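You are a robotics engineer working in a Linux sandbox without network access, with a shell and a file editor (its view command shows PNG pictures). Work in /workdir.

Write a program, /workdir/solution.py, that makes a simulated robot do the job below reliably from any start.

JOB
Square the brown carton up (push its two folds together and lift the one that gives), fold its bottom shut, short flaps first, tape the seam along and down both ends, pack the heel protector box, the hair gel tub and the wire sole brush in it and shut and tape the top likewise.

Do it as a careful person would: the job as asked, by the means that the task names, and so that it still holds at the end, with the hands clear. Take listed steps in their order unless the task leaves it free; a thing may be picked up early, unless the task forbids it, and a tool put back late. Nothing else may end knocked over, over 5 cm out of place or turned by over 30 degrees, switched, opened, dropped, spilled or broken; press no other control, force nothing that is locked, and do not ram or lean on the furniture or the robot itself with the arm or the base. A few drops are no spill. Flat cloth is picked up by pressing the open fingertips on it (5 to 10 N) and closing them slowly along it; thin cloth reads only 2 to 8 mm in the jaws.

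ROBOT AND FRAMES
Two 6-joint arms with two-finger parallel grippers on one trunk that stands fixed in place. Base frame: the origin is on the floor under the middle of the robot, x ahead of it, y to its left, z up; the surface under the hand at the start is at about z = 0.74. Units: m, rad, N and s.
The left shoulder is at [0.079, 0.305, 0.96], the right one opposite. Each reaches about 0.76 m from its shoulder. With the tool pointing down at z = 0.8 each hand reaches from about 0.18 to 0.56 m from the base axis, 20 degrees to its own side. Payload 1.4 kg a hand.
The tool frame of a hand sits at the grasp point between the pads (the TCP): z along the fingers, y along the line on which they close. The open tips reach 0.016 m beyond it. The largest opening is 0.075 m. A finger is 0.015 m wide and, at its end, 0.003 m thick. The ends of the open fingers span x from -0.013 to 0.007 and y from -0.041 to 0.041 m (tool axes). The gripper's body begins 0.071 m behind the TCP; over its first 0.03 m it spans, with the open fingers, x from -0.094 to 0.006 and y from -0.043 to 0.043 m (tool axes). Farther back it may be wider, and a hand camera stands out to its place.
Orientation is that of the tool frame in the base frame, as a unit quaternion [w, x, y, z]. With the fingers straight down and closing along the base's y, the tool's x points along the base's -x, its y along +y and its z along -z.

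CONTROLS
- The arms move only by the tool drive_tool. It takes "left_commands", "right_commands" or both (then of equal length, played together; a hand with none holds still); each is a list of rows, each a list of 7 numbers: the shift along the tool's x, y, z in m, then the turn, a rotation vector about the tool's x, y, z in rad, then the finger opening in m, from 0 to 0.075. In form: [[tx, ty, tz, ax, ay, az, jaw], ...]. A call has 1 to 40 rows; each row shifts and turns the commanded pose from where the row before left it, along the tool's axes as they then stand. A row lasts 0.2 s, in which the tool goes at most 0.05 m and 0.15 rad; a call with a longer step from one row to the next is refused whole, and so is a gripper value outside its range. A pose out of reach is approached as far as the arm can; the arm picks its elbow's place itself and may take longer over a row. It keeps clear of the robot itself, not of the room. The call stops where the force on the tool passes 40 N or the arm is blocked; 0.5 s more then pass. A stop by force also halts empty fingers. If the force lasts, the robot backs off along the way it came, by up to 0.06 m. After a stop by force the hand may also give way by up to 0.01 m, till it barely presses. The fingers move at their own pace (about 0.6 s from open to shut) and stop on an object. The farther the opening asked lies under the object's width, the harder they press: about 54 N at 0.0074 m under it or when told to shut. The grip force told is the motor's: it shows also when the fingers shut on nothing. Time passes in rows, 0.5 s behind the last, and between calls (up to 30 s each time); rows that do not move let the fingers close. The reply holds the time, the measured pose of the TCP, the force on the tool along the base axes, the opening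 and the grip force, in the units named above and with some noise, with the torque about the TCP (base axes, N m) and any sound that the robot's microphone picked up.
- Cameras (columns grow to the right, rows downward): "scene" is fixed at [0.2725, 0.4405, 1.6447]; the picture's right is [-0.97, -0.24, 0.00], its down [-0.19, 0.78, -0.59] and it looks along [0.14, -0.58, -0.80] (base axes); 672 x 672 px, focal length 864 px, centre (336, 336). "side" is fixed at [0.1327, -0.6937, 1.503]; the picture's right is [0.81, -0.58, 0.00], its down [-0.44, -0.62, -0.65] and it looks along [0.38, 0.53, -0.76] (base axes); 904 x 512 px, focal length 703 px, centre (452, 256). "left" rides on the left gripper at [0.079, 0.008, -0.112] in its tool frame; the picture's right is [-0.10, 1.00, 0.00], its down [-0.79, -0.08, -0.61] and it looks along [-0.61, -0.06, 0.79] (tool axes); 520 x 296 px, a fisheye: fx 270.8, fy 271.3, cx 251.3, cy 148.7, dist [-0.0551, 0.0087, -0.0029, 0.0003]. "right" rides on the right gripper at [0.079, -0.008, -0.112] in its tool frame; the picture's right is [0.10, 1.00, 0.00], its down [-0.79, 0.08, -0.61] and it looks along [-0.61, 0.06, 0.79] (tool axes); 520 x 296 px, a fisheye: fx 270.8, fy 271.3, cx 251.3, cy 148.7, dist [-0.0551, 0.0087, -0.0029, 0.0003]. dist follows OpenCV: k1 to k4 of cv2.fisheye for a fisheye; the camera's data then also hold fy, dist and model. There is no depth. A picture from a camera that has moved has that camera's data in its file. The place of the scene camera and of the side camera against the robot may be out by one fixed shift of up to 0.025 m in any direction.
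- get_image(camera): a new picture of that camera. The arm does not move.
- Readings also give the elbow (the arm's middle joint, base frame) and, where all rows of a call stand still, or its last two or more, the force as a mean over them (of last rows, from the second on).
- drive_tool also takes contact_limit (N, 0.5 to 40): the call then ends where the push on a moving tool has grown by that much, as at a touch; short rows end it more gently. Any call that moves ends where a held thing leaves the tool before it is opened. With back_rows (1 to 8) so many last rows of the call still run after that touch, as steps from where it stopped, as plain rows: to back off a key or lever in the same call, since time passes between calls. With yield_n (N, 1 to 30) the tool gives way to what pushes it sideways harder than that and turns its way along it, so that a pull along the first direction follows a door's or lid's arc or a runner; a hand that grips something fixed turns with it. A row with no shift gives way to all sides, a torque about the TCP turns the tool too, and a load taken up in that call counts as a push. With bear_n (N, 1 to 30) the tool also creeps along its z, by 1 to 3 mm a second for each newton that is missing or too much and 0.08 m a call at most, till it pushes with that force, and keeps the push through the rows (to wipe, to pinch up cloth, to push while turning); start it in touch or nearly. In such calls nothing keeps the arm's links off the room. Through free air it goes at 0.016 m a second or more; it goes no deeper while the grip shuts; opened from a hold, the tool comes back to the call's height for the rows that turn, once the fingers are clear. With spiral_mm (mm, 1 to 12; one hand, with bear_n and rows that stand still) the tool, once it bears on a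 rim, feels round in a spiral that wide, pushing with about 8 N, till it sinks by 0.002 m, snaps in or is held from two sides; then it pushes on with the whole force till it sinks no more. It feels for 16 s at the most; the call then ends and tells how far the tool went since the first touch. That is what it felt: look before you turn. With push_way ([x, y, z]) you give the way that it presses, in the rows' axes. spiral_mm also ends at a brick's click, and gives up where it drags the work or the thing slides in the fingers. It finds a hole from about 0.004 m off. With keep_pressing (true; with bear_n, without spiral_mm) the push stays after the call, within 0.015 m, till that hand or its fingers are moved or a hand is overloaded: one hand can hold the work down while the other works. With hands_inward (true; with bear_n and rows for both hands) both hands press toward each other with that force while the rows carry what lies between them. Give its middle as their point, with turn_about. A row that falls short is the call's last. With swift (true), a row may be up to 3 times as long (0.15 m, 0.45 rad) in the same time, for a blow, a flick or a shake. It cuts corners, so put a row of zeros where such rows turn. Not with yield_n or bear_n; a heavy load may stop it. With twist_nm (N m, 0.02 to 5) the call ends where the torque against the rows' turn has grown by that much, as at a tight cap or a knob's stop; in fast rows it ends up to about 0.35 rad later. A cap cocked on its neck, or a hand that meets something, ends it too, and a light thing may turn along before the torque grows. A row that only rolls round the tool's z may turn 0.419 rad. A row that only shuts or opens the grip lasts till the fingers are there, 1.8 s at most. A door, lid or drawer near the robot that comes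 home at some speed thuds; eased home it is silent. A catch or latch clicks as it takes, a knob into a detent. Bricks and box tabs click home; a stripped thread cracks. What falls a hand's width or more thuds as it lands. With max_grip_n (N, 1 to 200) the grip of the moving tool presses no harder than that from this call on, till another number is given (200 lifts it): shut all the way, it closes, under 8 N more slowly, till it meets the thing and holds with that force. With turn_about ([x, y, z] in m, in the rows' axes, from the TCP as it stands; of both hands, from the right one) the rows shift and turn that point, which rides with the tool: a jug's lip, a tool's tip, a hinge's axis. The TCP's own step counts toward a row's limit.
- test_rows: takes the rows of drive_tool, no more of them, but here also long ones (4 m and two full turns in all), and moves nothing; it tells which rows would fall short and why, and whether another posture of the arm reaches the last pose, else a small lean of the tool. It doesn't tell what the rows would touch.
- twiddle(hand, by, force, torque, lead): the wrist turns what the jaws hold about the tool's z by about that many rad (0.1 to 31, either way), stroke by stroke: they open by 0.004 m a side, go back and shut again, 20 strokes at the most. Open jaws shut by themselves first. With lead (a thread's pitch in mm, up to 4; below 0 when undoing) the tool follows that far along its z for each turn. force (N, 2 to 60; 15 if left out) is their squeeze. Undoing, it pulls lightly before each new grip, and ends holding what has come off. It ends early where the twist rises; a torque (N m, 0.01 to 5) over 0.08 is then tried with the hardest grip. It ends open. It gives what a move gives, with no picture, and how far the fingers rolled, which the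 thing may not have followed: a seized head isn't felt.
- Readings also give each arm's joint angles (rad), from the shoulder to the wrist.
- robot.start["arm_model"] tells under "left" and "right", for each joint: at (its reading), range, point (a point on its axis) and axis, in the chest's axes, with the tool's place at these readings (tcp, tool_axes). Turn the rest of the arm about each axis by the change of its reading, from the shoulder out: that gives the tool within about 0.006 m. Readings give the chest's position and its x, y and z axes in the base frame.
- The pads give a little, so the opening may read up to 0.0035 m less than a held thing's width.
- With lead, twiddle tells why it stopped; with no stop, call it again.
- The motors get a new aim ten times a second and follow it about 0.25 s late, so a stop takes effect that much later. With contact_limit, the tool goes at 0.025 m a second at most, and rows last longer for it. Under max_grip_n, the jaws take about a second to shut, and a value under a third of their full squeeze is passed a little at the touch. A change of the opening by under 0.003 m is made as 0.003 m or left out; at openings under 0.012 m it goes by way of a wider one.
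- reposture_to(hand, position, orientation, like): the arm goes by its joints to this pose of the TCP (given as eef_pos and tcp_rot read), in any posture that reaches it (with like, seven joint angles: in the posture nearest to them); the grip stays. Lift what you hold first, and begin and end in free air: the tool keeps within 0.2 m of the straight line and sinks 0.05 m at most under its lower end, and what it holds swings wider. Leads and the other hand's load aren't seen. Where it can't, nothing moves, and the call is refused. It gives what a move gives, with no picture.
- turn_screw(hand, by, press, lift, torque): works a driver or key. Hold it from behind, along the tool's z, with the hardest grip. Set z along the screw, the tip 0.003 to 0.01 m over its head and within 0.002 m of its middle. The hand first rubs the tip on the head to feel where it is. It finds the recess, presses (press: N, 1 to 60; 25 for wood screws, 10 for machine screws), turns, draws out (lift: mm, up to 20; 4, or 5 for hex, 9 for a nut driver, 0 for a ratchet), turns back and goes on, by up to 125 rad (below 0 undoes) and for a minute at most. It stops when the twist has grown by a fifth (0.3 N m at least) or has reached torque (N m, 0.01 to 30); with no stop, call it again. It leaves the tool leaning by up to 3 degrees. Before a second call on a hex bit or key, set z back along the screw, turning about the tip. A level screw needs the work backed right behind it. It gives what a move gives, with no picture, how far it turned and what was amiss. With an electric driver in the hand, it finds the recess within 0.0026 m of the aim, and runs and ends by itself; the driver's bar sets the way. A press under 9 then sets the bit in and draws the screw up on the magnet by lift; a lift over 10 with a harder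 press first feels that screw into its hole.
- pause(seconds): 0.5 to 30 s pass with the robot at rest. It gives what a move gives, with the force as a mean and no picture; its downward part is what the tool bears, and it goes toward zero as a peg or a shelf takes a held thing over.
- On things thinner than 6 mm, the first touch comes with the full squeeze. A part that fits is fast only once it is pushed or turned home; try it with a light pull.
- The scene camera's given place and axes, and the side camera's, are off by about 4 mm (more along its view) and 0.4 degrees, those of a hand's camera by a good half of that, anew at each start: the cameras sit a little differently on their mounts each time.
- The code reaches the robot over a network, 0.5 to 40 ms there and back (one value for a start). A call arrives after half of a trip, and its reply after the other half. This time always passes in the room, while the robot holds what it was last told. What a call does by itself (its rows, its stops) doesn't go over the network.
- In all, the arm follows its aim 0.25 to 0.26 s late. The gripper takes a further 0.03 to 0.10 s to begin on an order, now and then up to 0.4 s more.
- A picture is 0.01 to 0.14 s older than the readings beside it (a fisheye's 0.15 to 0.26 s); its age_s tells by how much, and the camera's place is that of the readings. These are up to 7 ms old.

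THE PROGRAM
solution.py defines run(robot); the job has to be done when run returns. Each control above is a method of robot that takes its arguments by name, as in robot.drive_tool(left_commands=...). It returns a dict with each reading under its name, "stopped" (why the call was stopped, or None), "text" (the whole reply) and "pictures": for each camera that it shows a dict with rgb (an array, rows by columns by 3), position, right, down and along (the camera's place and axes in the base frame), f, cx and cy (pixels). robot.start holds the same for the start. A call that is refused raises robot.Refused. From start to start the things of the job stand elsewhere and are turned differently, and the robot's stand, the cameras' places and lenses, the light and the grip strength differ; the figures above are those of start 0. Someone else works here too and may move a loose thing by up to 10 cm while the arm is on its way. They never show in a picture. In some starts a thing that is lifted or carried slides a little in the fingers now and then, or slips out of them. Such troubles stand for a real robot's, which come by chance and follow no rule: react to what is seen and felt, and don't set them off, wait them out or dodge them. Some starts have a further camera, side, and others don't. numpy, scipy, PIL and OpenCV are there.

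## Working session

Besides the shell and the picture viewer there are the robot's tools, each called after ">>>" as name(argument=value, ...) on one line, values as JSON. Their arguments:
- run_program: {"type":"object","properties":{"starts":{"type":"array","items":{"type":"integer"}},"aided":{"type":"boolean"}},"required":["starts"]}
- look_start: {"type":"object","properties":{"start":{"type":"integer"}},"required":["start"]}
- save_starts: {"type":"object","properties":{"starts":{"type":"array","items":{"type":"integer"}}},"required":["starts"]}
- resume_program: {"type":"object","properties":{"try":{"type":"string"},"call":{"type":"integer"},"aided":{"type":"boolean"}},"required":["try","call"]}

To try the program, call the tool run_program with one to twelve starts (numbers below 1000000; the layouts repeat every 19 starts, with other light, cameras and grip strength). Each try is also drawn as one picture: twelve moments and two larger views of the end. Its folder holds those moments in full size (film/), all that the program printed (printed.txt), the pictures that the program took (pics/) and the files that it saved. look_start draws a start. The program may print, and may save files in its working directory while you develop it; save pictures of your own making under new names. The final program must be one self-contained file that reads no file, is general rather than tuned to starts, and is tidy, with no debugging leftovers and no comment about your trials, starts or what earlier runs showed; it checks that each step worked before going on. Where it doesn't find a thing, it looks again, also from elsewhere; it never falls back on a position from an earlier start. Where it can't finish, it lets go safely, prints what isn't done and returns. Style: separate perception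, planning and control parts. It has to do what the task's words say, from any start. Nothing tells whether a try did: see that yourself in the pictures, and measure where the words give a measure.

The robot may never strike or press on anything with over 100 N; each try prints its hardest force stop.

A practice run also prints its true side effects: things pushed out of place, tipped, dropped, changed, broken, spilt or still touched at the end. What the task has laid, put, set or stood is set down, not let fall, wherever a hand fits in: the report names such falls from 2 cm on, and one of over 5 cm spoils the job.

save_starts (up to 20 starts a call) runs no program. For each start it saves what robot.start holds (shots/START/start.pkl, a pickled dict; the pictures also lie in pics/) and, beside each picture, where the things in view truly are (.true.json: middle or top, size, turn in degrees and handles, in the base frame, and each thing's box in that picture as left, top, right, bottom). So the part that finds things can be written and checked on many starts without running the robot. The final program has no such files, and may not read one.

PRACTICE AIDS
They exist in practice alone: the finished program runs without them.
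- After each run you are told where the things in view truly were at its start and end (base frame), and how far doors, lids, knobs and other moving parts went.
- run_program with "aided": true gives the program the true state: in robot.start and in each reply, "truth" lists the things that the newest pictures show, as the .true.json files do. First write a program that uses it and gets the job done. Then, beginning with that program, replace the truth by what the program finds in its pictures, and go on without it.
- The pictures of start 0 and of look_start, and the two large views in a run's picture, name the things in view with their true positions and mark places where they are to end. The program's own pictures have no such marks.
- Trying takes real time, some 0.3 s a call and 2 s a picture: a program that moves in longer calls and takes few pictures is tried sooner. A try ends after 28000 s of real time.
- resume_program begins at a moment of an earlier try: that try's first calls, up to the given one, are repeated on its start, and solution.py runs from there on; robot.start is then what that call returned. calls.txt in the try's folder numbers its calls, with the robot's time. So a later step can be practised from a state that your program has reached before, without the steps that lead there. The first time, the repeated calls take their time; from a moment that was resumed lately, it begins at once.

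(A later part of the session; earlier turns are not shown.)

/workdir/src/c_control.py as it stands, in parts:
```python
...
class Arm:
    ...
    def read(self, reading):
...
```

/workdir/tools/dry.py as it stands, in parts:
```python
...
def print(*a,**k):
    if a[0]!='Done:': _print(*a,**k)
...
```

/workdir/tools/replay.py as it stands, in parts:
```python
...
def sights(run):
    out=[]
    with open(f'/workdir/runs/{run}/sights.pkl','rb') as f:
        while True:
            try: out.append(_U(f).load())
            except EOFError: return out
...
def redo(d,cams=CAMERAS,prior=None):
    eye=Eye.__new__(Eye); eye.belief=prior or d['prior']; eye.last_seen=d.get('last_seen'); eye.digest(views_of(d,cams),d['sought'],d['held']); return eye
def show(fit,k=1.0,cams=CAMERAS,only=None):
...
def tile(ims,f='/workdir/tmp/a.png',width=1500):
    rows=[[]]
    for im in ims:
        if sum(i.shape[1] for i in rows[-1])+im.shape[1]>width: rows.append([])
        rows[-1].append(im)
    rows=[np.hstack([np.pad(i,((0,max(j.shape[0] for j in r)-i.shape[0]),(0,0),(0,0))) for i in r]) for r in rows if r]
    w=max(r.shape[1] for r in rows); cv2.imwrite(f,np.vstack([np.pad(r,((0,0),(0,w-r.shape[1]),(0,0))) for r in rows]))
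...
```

```bash
cd /workdir && cat src/dbg.py | cut -c1-220; cat tools/ed.py; cat tools/state.py; cat src/b0_camera.py
```

```text
# ---- development helpers
import pickle, sys, os, json
np.set_printoptions(precision=4, suppress=True, linewidth=200)
MEM={}
import io
class _P(pickle.Pickler):
    def persistent_id(s,o): return o.__name__ if isinstance(o,type) and globals().get(o.__name__) is o and o.__module__==__name__ else None
    def reducer_override(s,o):
        if type(o).__module__==__name__ and not isinstance(o,type) and hasattr(o,'__dict__') and not callable(o): return (object.__new__,(type(o),),o.__dict__)
        return NotImplemented
class _U(pickle.Unpickler):
    def persistent_load(s,n): return globals()[n]
def pdump(o,f):
    with open(f,'wb') as h: _P(h).dump(o)
def pload(f):
    with open(f,'rb') as h: return _U(h).load()
def _key(r):
    return '/workdir/states/'+'_'.join(str(v) for v in [r['time_s'],*r['left_eef_pos'],*r['right_eef_pos']])+'.pkl'
def mark(rig,tag=''):
    """remember the bookkeeping so that a try can be resumed here"""
    rig.rest(); MEM['n']=rig.robot.n
    pdump(dict(arms=[{k:v for k,v in a.__dict__.items() if k not in ('kin','body','pose','force','moment','width','q','reading','stance')} for a in rig.arms],mem=MEM),_key(rig.reply))
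    print(f"<{tag}t{rig.reply['time_s']} c{rig.robot.n}>",end=' ')
class Counter:
    def __init__(s,r): s._r=r; s.n=0; s.start=r.start; s.Refused=r.Refused; s.truths={}
    def __getattr__(s,k):
        f=getattr(s._r,k)
        def g(**kw):
            s.n+=1
            r=f(**kw)
            if k=='get_image': s.truths[kw['camera']]=things(r)
            return r
        return g
def get_rig(robot):
    robot=Counter(robot)
    rig=Rig(robot, robot.start.get('arm_model') or pickle.load(open('/workdir/shots/0/start.pkl','rb'))['arm_model'])
    r=robot.start; now=np.array([r['time_s'],*r['left_eef_pos'],*r['right_eef_pos']])
    cand=sorted((np.linalg.norm((np.array(f[:-4].split('_'),float)-now)*([0.002]+[1]*6)),-os.path.getmtime('/workdir/states/'+f),f) for f in os.listdir('/workdir/states'))
    if r['time_s']>0: print('resume at',now,'nearest',cand[0][0])
    if r['time_s']>0 and cand[0][0]<0.03:
        d=pload('/workdir/states/'+cand[0][2])
        if 'arms' in d:
            for a,v in zip(rig.arms,d['arms']): a.__dict__.update(v); a.kin=a.body.kin=a.flaws.kin; a.read(r)
        else:
            for a,t,j in zip(rig.arms,d['told'],d['jaw']): a.told=t; a.aim=t; a.jaw=j
        MEM.update(d['mem']); robot.n=MEM.get('n',0)
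    return rig
def tip_pose(p,R):
    return pose(np.array(p)-0.016*R[:,2],R)
def flat_frame(th):
    c=th['brown carton']
    return pose([c['centre'][0],c['centre'][1],0.74],rot(Z*c['yaw']*DEG))
def things(reply):
    t=reply.get('truth')
    if t is None: return {}
    if isinstance(t,dict): t=t.get('things',t)
    return {x['name']:x for x in t}
def tr(rig, names=None):
    th=things(rig.reply)
    out=[]
    c=th.get('brown carton')
    w=th.get('brown carton left wall') or th.get('brown carton right wall')
    if w and w['now']>60: out.append(box_str(th))
    elif c: out.append(f"C{c['centre']} y{c['yaw']:.0f} t{c['tilt']}".replace(', ',' '))
    g=lambda n: f"{th['brown carton '+n]['now']:.0f}" if 'brown carton '+n in th else '?'
    if th:
        out.append('W '+g('left wall')+' '+g('right wall'))
        for e in ('bottom','top'): out.append(e[0]+' '+' '.join(g(f'{s} {e} flap') for s in ('left','right','front','back')))
    for n in names or []:
        if n in th: out.append(f"{n.split()[-1]} {th[n]['centre']} y{th[n]['yaw']} t{th[n].get('tilt')}".replace(', ',' '))
    return '|'.join(out)
def I(v,k=1): return '('+' '.join(f'{x*k:.0f}' for x in v)+')'
def st(rig, tag, arms=None, names=None):
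    s=f"[{tag}] "
    for a in (rig.arms if arms is None else arms):
        d=a.pose[:3,3]-a.aim[:3,3]
        s+=f"{a.side[0].upper()}{I(a.pose[:3,3],1000)} lag{I(d,1000)} F{I(a.force)} "
    extra=''
    print(s+tr(rig,names), ('STOP '+str(rig.reply['stopped'])[:80]) if rig.reply.get('stopped') else '', extra or '')
_n=[0]
def snap(rig, tag, *cams):
    for c in cams:
        r=rig.robot.get_image(camera=c)
        if 'truth' in r: rig.reply=dict(rig.reply, truth=r['truth'])
        p=r['pictures'][c]
        _n[0]+=1
        cv2.imwrite(f"s{_n[0]:03d}_{tag}_{c}.png", p['rgb'][:,:,::-1])
        pickle.dump(dict(pic=p, truth=things(r), q={a.side:a.q for a in rig.arms}, pose={a.side:a.pose for a in rig.arms}), open(f"s{_n[0]:03d}_{tag}_{c}.pkl",'wb'))

LOG=[]
_follow=Rig.follow
def _logged(self,*a,**k):
    for arm,p in a[0].items():
        m=min(arm.flaws.nominal.margin(arm.loaded(*(s if isinstance(s,tuple) else (s,NO_FORCE)))) for s in p)
        if m<0.01: print('!!MARGIN',arm.side,round(m,3))
    r=_follow(self,*a,**k)
    extra=[l for l in self.reply['text'].split('\n') if not l.startswith(('time_s','left_','right_','chest','left joints allow','right joints allow')) and 'stops so far' not in l]
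    extra=[l for l in extra if l.strip()!='heard: rip']
    if extra: print('  <'+' | '.join(extra).replace('heard: ','').replace('; the commanded pose is now the measured one','').replace('stopped in ','')[:150]+'>',end='')
    LOG.append(dict(t=self.reply['time_s'],stop=r,truth=things(self.reply),**{x.side:dict(told=x.told.copy(),aim=x.aim.copy(),text=self.reply['text'],pose=x.pose.copy(),q=x.q.copy(),F=x.force.copy(),M=x.moment.copy(),w=x
    with open('log.pkl','ab') as f: pickle.dump(LOG[-1],f)
    return r
Rig.follow=_logged
def load_log(d):
    out=[]
    with open(d+'/log.pkl','rb') as f:
        while True:
            try: out.append(pickle.load(f))
            except EOFError: return out

def true_carton(th,nan=False):
    NAMES={0:'right',1:'front',2:'left',3:'back'}
    g=lambda n: th.get('brown carton'+n)
    w=g(' left wall') or g(' right wall')
    ang=w['now'] if w else 180-g(' back wall')['now'] if g(' back wall') else None
    if ang is None: return None
    c=Carton(np.eye(4),(ang-90)*DEG); A=[];B=[]
    for s,n in NAMES.items():
        t=g('' if n=='front' else f' {n} wall')
        if t: A.append(apply(c.wall(s),[0,0.0018,0])); B.append(t['centre'])
        for e,en in ((-1,'bottom'),(1,'top')):
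            t=g(f' {n} {en} flap')
            if t: A.append(c.flap(s,e)[:3,3]); B.append(t['pivot']); c.flaps[e][s]=t['now']*DEG
            elif nan: c.flaps[e][s]=np.nan
    A=np.array(A);B=np.array(B)
    if len(A)<3 or np.linalg.svd(A-A.mean(0))[1][1]<0.03: return None
    R=Rotation.align_vectors(B-B.mean(0),A-A.mean(0))[0].as_matrix()
    c.frame=pose(B.mean(0)-R@A.mean(0),R)
    return c
def box_str(th):
    c=true_carton(th)
    return '?' if c is None else f"box{I(c.frame[:3,3],1000)} yaw{yaw_of(c.frame)/DEG:.0f} up{I(c.frame[:3,2],100)}"
def true_blocks(th, carton=True, skip=()):
    out=[]
    for n,t in th.items():
        if 'size' in t and 'centre' in t and not n.startswith('brown') and n not in skip:
            out.append(Block(pose(t['centre'],rot(Z*t['yaw']*DEG)),t['size']))
    if carton and true_carton(th): out+=list(true_carton(th).panels().values())
    return out
def see(rig,cams=('scene','side')):
    """merge what the fixed cameras truly show into MEM['th']"""
    th={k:v for k,v in MEM.get('th',{}).items() if not k.startswith('brown')}
    for c in cams:
        try: th.update(things(rig.robot.get_image(camera=c)))
        except rig.robot.Refused: pass
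    MEM['th']=th; rig.reply=dict(rig.reply,truth=list(th.values()))
    return th
def why(arm,stages,jaw,k=3):
    """which stage, ball and block bind the best reachable candidates"""
    m=np.min([arm.margin(s.poses,s.push) for s in stages],0); ok=np.flatnonzero(m>0.05)
    if not len(ok): print('no reach; best',m.max(),[round(float(arm.margin(s.poses,s.push).max()),2) for s in stages]); return
    B=[arm.body.balls(arm.kin.joints(s.poses[ok]),arm.held(jaw)) for s in stages]
    room=np.array([s.space.room(arm.body,arm.held(jaw),*arm.give(s.poses[ok],s.push)) for s in stages])
    for j in np.argsort(-room.min(0))[:k]:
        i=room[:,j].argmin(); d=stages[i].space.distances(B[i][j][2:]); w=np.unravel_index(d.argmin(),d.shape)
        print(' z',I(stages[i].poses[ok[j]][:3,2],100),'x',I(stages[i].poses[ok[j]][:3,0],100),'rooms',I(room[:,j],1000),'ball,block',int(w[0]),int(w[1]),I([d.min()],1000))

def named_like(c,R):
    z180=lambda c: Carton(c.frame@pose(R=rot(Z*math.pi)),c.skew,{e:np.roll(c.flaps[e],2) for e in (-1,1)})
    return max((c,c.flipped(),z180(c),z180(c.flipped())),key=lambda k:np.trace(k.frame[:3,:3].T@R))
def true_sheet(th):
    F=flat_frame(th); return Carton.lying(F[0,3],F[1,3],yaw_of(F),88*DEG)
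def cs(c): return f"c{I(c.frame[:3,3],1000)} yaw{yaw_of(c.frame)/DEG:.0f} z{I(c.frame[:3,2],100)} sk{c.skew/DEG:.0f} +{I(c.flaps[1]/DEG)} -{I(c.flaps[-1]/DEG)}"

NAMES={'gun':'red tape gun','board':'goods board',**{g.name:g.name for g in GOODS}}
def true_frame(th,name):
    t=th.get(NAMES[name])
    return t and pose(t['centre']-Z*t['size'][2]/2*(name!='gun'),rot(Z*t['yaw']*DEG))
def carton_error(c,th):
    t=true_carton(th,True)
    if t is None: return None,None
    t=named_like(t,c.frame[:3,:3])
    return t,np.concatenate([(c.frame[:3,3]-t.frame[:3,3])*1000,[gap(c.frame,t.frame)[1]/DEG,(c.skew-t.skew)/DEG],np.nan_to_num(c.flaps[1]-t.flaps[1])/DEG])
def errors(eye,th,every=False):
    s=''
    for n in (TUB.name,'board'):
        if eye.knows(n) and true_frame(th,n) is not None and eye.fit.support(n)[0]>0.4: CTX['gauge']=(eye.frame(n)-true_frame(th,n))[:3,3]*(1,1,0)
    g=CTX.get('gauge',np.zeros(3))
    for n,t in eye.belief.things().items():
        t=t.moved(shifted(t.frame,-g))
        sup=eye.fit.support(n); tag=f"[{sup[0]:.2f} {sup[1]}]"
        if n=='carton':
            T,e=carton_error(t,th)
            if T is not None and (every or np.abs(e[:3]).max()>3.5 or e[3]>2 or abs(e[4])>3 or np.abs(e[5:]).max()>7): s+=f" C{I(e[:3])}{e[3]:.0f} sk{e[4]:.0f} {I(e[5:])}"+tag
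        elif true_frame(th,n) is not None:
            T=true_frame(th,n); d=t.frame[:3,3]-T[:3,3]; a=wrap(2*(yaw_of(t.frame)-yaw_of(T)))/2/DEG if 'tub' not in n else 0
            if every or (np.abs(d).max()>(0.009 if n=='gun' else 0.005) or abs(a)>4) and sup[1]: s+=f" {n.split()[-1]}{I(d,1000)}{a:.0f}"+tag
    return s.replace('-0','0')
class DevEye(Eye):
    """the real eye, with records and a comparison with the truth"""
    def __init__(s,rig):
        if 'eye' in MEM: s.rig=rig; s.fit=None; s.__dict__.update(MEM['eye'])
        else: Eye.__init__(s,rig)
    def save(s): MEM['eye']={k:v for k,v in s.__dict__.items() if k not in ('rig','fit')}
    def digest(s,views,sought=(),held=None):
        th={}
        for v in views: th.update(s.rig.robot.truths.get(v.name,{}))
        import inspect
        rec=dict(t=s.rig.reply['time_s'],step=[x.function for x in inspect.stack(0)[2:6]],prior=s.belief,last_seen=s.last_seen,sought=list(sought),held=held,truth=th,views=[],tools={a.side:a.pose for a in s.rig.arms})
        for v in views:
            w=copy.copy(v); w.rgb=cv2.imencode('.png',v.rgb.astype(np.uint8))[1]; w.free=cv2.imencode('.png',v.free)[1]; rec['views'].append(w)
        with open('sights.pkl','ab') as f: _P(f).dump(rec)
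        Eye.digest(s,views,sought,held); s.th=th
        e=errors(s,th)
        if e: print(f"  EYE@{rec['t']:.0f}"+e)
        if th: s.rig.reply=dict(s.rig.reply,truth=list(th.values()))

CTX={}
def DBG(*a): print(*a)
def MARK():
    j=CTX['job']; MEM['job']={k:v for k,v in j.__dict__.items() if k in ('gun_home','squeezes','taped','stowed')}
    if not j.loads and MEM.get('at')!=(CTX['rig'].robot.n,MEM.get('k')): CTX['eye'].save(); MEM['at']=(CTX['rig'].robot.n+1,MEM.get('k')); mark(CTX['rig'])
def SKIP(): return MEM.get('k',0)
def PASSED():
    MEM['k']=SKIP()+1
    if SKIP()>=CTX.get('upto',99): raise SystemExit
def WHERE(e):
    import traceback
    print('   @t%s'%CTX['rig'].reply['time_s'],'>'.join(f.name for f in traceback.extract_tb(e.__traceback__) if f.name not in ('achieve','<lambda>','in_place')),'' if not isinstance(e,OutOfReach) else e)
    MEM['woes']=MEM.get('woes',0)+1; CTX['woes']=CTX.get('woes',0)+1
    if CTX['woes']>CTX.get('most',99): raise SystemExit
def SHOW(tag):
    rig=CTX['rig']; th=things(rig.reply)
    c=true_carton(th); old=CTX['eye'].carton
    if c is not None and old is not None: c=named_like(c,CTX.get('R',old.frame[:3,:3])); CTX['R']=c.frame[:3,:3]
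    print(f'[{tag}]',cs(c).replace('z(0 0 100)','').replace('-0 ','0 ').replace('-0)','0)').replace('z(0 0 100)','').split(' -(')[0] if c else '?')
def get_job(robot):
    rig=get_rig(robot); eye=DevEye(rig); j=Job(rig,eye); CTX.update(rig=rig,eye=eye,job=j); j.__dict__.update(MEM.get('job',{})); return j
def ROLLER():
    R=CTX['rig'].right; c=CTX['eye'].carton
    print(I((apply(R.pose,R.point)-apply(R.aim,R.point))@c.frame[:3,:3],1000)+I(R.force@c.frame[:3,:3]),end=' ')
def GOOD(g):
    t=CTX['eye'].th.get(g.name); c=CTX['eye'].carton
    print('   good',(I(apply(inverse(c.frame),t['centre'])+Z*(0.0446-g.size[2]/2),1000),round(wrap(t['yaw']*DEG-yaw_of(c.frame))/DEG),t.get('tilt')) if t else '?')
V2=[0]
def DBG2(*a):
    if V2[0]: print('   ',*a)
import re
def sub(f,a,b,n=1):
    s=open(f).read(); assert s.count(a)>=1,(f,a); assert n!=1 or s.count(a)==1,(f,a,s.count(a)); open(f,'w').write(s.replace(a,b))
def cut(f,start,end,new):
    """replace from the text `start` up to (not including) the text `end`"""
    s=open(f).read(); assert s.count(start)==1,(f,start,s.count(start)); i=s.index(start); j=s.index(end,i+1) if end else len(s); open(f,'w').write(s[:i]+new+s[j:])
H='src/d0_hands.py'; C,P,S,T,EYE,SP='src/c_control.py','src/b9_plans.py','src/d1_steps.py','src/b1_things.py','src/b4_eye.py','src/b8_space.py'
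exec(open('/workdir/tools/layouts.py').read().split("if __name__")[0])
import time
class Rb: start=start(0)
def state(t):
    """job as at the mark whose time is t (newest such)"""
    f=max((f for f in glob.glob('/workdir/states/*.pkl') if abs(float(os.path.basename(f).split('_')[0])-t)<0.051),key=os.path.getmtime)
    d=pload(f); rig=Rig(Rb); MEM.clear(); MEM.update(d['mem'])
    for a,v in zip(rig.arms,d['arms']): a.__dict__.update(v); a.kin=a.body.kin=a.flaws.kin; a.pose=a.aim.copy(); a.width=a.jaw
    eye=DevEye(rig); j=Job(rig,eye); CTX.update(rig=rig,eye=eye,job=j); j.__dict__.update(MEM.get('job',{})); return j
_choose=choose
VERB=[0]
def choose(arm,stages,jaw,cost=0.0,least=0.0):
    p=_choose(arm,stages,jaw,cost,least)
    if p is None and VERB[0]: print(arm.side); why(arm,stages,jaw,1)
    return p


# =============================================================================
# Perception
# =============================================================================

class View:
    """One picture with the camera that took it."""

    def __init__(self, picture, name, stance=None):
        self.name, self.stance = name, stance  # a hand's camera comes with the stance of its arm
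        self.rgb = np.asarray(picture["rgb"], np.float32)
        self.height, self.width = self.rgb.shape[:2]
        turn = np.column_stack([picture["right"], picture["down"], picture["along"]])
        self.pose = self.told = pose(picture["position"], Rotation.from_matrix(turn).as_matrix())
        self.focal = vec(picture["f"], picture.get("fy", picture["f"]))
        self.centre = vec(picture["cx"], picture["cy"]) - 0.5
        self.dist = np.array(picture["dist"]) if picture.get("model") == "fisheye" else None
        self.free = np.ones((self.height, self.width), np.uint8)  # where neither the hand nor the rim of the lens is seen
        self.balls = np.zeros((0, 4))  # the arms, as far as they may stand in the way
        if self.dist is not None:
            v, u = np.indices(self.free.shape)
            self.free[np.hypot(u - self.centre[0], v - self.centre[1]) > 268] = 0

    def mask_hand(self, tool, jaw):
        """Leave out what the hand that carries the camera hides."""
        finger = vec([0.008, -0.003, 0.021], [0.008, 0.007, 0.021], [-0.04, -0.003, -0.02], [0.008, 0.028, -0.048],
                     [0.008, 0.028, -0.071], [0.008, -0.003, -0.071]) + Y * jaw / 2
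        body = vec([0.006, 0.046, -0.067], [0.006, -0.046, -0.067], [0.02, 0.046, -0.1], [0.02, -0.046, -0.1])
        for corners in (finger, finger * (1, -1, 1), body):
            points = np.linspace(corners[:, None], corners[None], 5).reshape(-1, 3)
            cv2.fillConvexPoly(self.free, cv2.convexHull(np.int32(self.project(apply(tool, points)))), 0)

    @property
    def place(self):
        return self.pose[:3, 3]

    def _bent(self, angle):
        a2 = angle * angle
        k = self.dist
        return angle * (1 + a2 * (k[0] + a2 * (k[1] + a2 * (k[2] + a2 * k[3]))))

    def project(self, points):
        p = (np.asarray(points, float) - self.place) @ self.pose[:3, :3]
        if self.dist is None:
            return p[..., :2] / np.maximum(p[..., 2:], 1e-6) * self.focal + self.centre
        r = np.maximum(np.linalg.norm(p[..., :2], axis=-1, keepdims=True), 1e-9)
        angle = np.minimum(np.arctan2(r, p[..., 2:]), 1.7)
        return p[..., :2] / r * self._bent(angle) * self.focal + self.centre

    def rays(self, pixels):
        d = (np.asarray(pixels, float) - self.centre) / self.focal
        if self.dist is None:
            p = np.concatenate([d, np.ones_like(d[..., :1])], -1)
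            p /= np.linalg.norm(p, axis=-1, keepdims=True)
        else:
            r = np.maximum(np.linalg.norm(d, axis=-1, keepdims=True), 1e-9)
            angle = r.copy()
            for _ in range(8):
                angle = angle + (r - self._bent(angle))
            p = np.concatenate([d / r * np.sin(angle), np.cos(angle)], -1)
        return p @ self.pose[:3, :3].T

    def clear(self, pixels):
        """Whether pixels are well inside of the picture and not masked."""
        u, v = np.moveaxis(np.clip(pixels + 0.5, 0, (self.width - 1, self.height - 1)).astype(int), -1, 0)
        return (self.free[v, u] > 0) & (np.minimum(u, v) > 2) & (u < self.width - 3) & (v < self.height - 3)

    def shows(self, points):
        """Whether points are in the picture and not behind an arm."""
        sight, to_balls = points - self.place, self.balls[:, :3] - self.place
        far = np.linalg.norm(sight, axis=-1, keepdims=True)
        along = np.clip(sight / far @ to_balls.T, 0, far)
        misses = (to_balls * to_balls).sum(1) - 2 * along * (sight / far @ to_balls.T) + along * along
        return self.clear(self.project(points)) & (sight @ self.pose[:3, 2] > 0.02) & (misses > self.balls[:, 3] ** 2).all(-1)

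    def colours(self, pixels):
        """The colours at a two-dimensional array of pixels."""
        pixels = np.clip(pixels, -9, 4000).astype(np.float32)
        return cv2.remap(self.rgb, pixels[..., 0], pixels[..., 1], cv2.INTER_LINEAR, borderMode=cv2.BORDER_REPLICATE)
```

```bash
cd /workdir && nproc && free -g | head -2 && cat tools/replay.py && ls runs | tail -8 && ls runs/094_start7 | head -20
```

```text
2
               total        used        free      shared  buff/cache   available
Mem:               3           0           3           0           0           3
"""offline replay of recorded looks: python3 tools/replay.py RUN [chain] [t ...]"""
exec(open('/workdir/tools/state.py').read())
import sys
def sights(run):
    out=[]
    with open(f'/workdir/runs/{run}/sights.pkl','rb') as f:
        while True:
            try: out.append(_U(f).load())
            except EOFError: return out
def views_of(d,cams=CAMERAS):
    out=[]
    for v in d['views']:
        if v.name in cams: w=copy.copy(v); w.rgb=np.float32(cv2.imdecode(v.rgb,1)); w.free=cv2.imdecode(v.free,0); out.append(w)
    return out
def redo(d,cams=CAMERAS,prior=None):
    eye=Eye.__new__(Eye); eye.belief=prior or d['prior']; eye.last_seen=d.get('last_seen'); eye.digest(views_of(d,cams),d['sought'],d['held']); return eye
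def show(fit,k=1.0,cams=CAMERAS,only=None):
    ims=[]; fit.place_cameras()
    S=Scenery([b for t in fit.belief.things().values() for b in t.blocks()])
    for v in fit.views:
        if v.name not in cams: continue
        t=Trace(v,S,4); f=(t.weights*np.exp(-0.5*t.offsets**2/1.44)).sum(1)
        im=cv2.resize(np.clip(v.rgb[:,:,::-1],0,255).astype(np.uint8),None,fx=k,fy=k,interpolation=cv2.INTER_CUBIC)
        for q,g in zip(t.pixels,f): cv2.circle(im,tuple(np.int32((q+.5)*k*16)),14,(0,255,0) if g>0.25 else (0,0,255),-1,cv2.LINE_AA,4)
        px=t.pixels if only is None else t.pixels[np.array(fit.names)[t.owners]==only]
        if (v.stance is None or only) and len(px):
            lo=np.maximum(px.min(0)*k-25,0).astype(int); hi=(px.max(0)*k+25).astype(int); im=im[lo[1]:hi[1],lo[0]:hi[0]]
        if len(px): ims.append(im)
    return ims
def tile(ims,f='/workdir/tmp/a.png',width=1500):
    rows=[[]]
    for im in ims:
        if sum(i.shape[1] for i in rows[-1])+im.shape[1]>width: rows.append([])
        rows[-1].append(im)
    rows=[np.hstack([np.pad(i,((0,max(j.shape[0] for j in r)-i.shape[0]),(0,0),(0,0))) for i in r]) for r in rows if r]
    w=max(r.shape[1] for r in rows); cv2.imwrite(f,np.vstack([np.pad(r,((0,0),(0,w-r.shape[1]),(0,0))) for r in rows]))
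if __name__=='__main__':
    L=sights(sys.argv[1]); ts=[float(a) for a in sys.argv[2:] if a[0].isdigit()]; cams=[c for c in CAMERAS if '-'+c not in sys.argv]; V2[0]='-v' in sys.argv; ims=[]
    for d in L:
        if ts and min(abs(d['t']-t) for t in ts)>0.6: continue
        t0=time.time(); eye=redo(d,cams); print(f"{d['t']:.0f}",d['step'][1 if d['step'][0] in('inspect','glance') else 0],errors(eye,d['truth'],bool(ts)),f'{time.time()-t0:.1f}s')
        if ts: ims+=show(eye.fit,1.5 if '-c' in sys.argv else 1,only='carton' if '-c' in sys.argv else None)
    if ims: tile(ims)
092_start0
092_start2
092_start7
093_start0
093_start2
093_start7
094_start0
094_start7
calls.txt
film
film.png
log.pkl
pics
printed.txt
sights.pkl
solution.py
```

```bash
cd /workdir && cat > tmp/v.py <<'E'
exec(open('/workdir/tools/replay.py').read().split("if __name__")[0])
L=sights('094_start7')
print([(round(d['t']),d['step'][:3]) for d in L if d['t']>260][:22])
d=[d for d in L if 405<d['t']<423][-1]
eye=redo(d)
tile(show(eye.fit,1.6,only='carton'))
E
python3 tmp/v.py
```

```text
[(270, ['view', 'find', 'inspect']), (282, ['reach', 'take', 'tape']), (294, ['reach', 'clamp', 'tape']), (306, ['glance', 'clamp', 'tape']), (324, ['see_held', 'bear', 'tape']), (411, ['put', 'tape', 'shut']), (420, ['view', 'find', 'inspect']), (431, ['reach', 'take', 'tape']), (442, ['reach', 'clamp', 'tape']), (463, ['glance', 'clamp', 'tape']), (490, ['put', 'let_go', 'achieve']), (500, ['view', 'find', 'inspect']), (511, ['reach', 'take', 'tape']), (521, ['reach', 'clamp', 'tape']), (542, ['glance', 'clamp', 'tape']), (570, ['put', 'let_go', 'achieve']), (580, ['view', 'find', 'inspect']), (590, ['reach', 'take', 'tape']), (602, ['reach', 'clamp', 'tape']), (619, ['glance', 'clamp', 'tape']), (640, ['see_held', 'bear',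 'tape']), (746, ['put', 'let_go', 'achieve'])]
```

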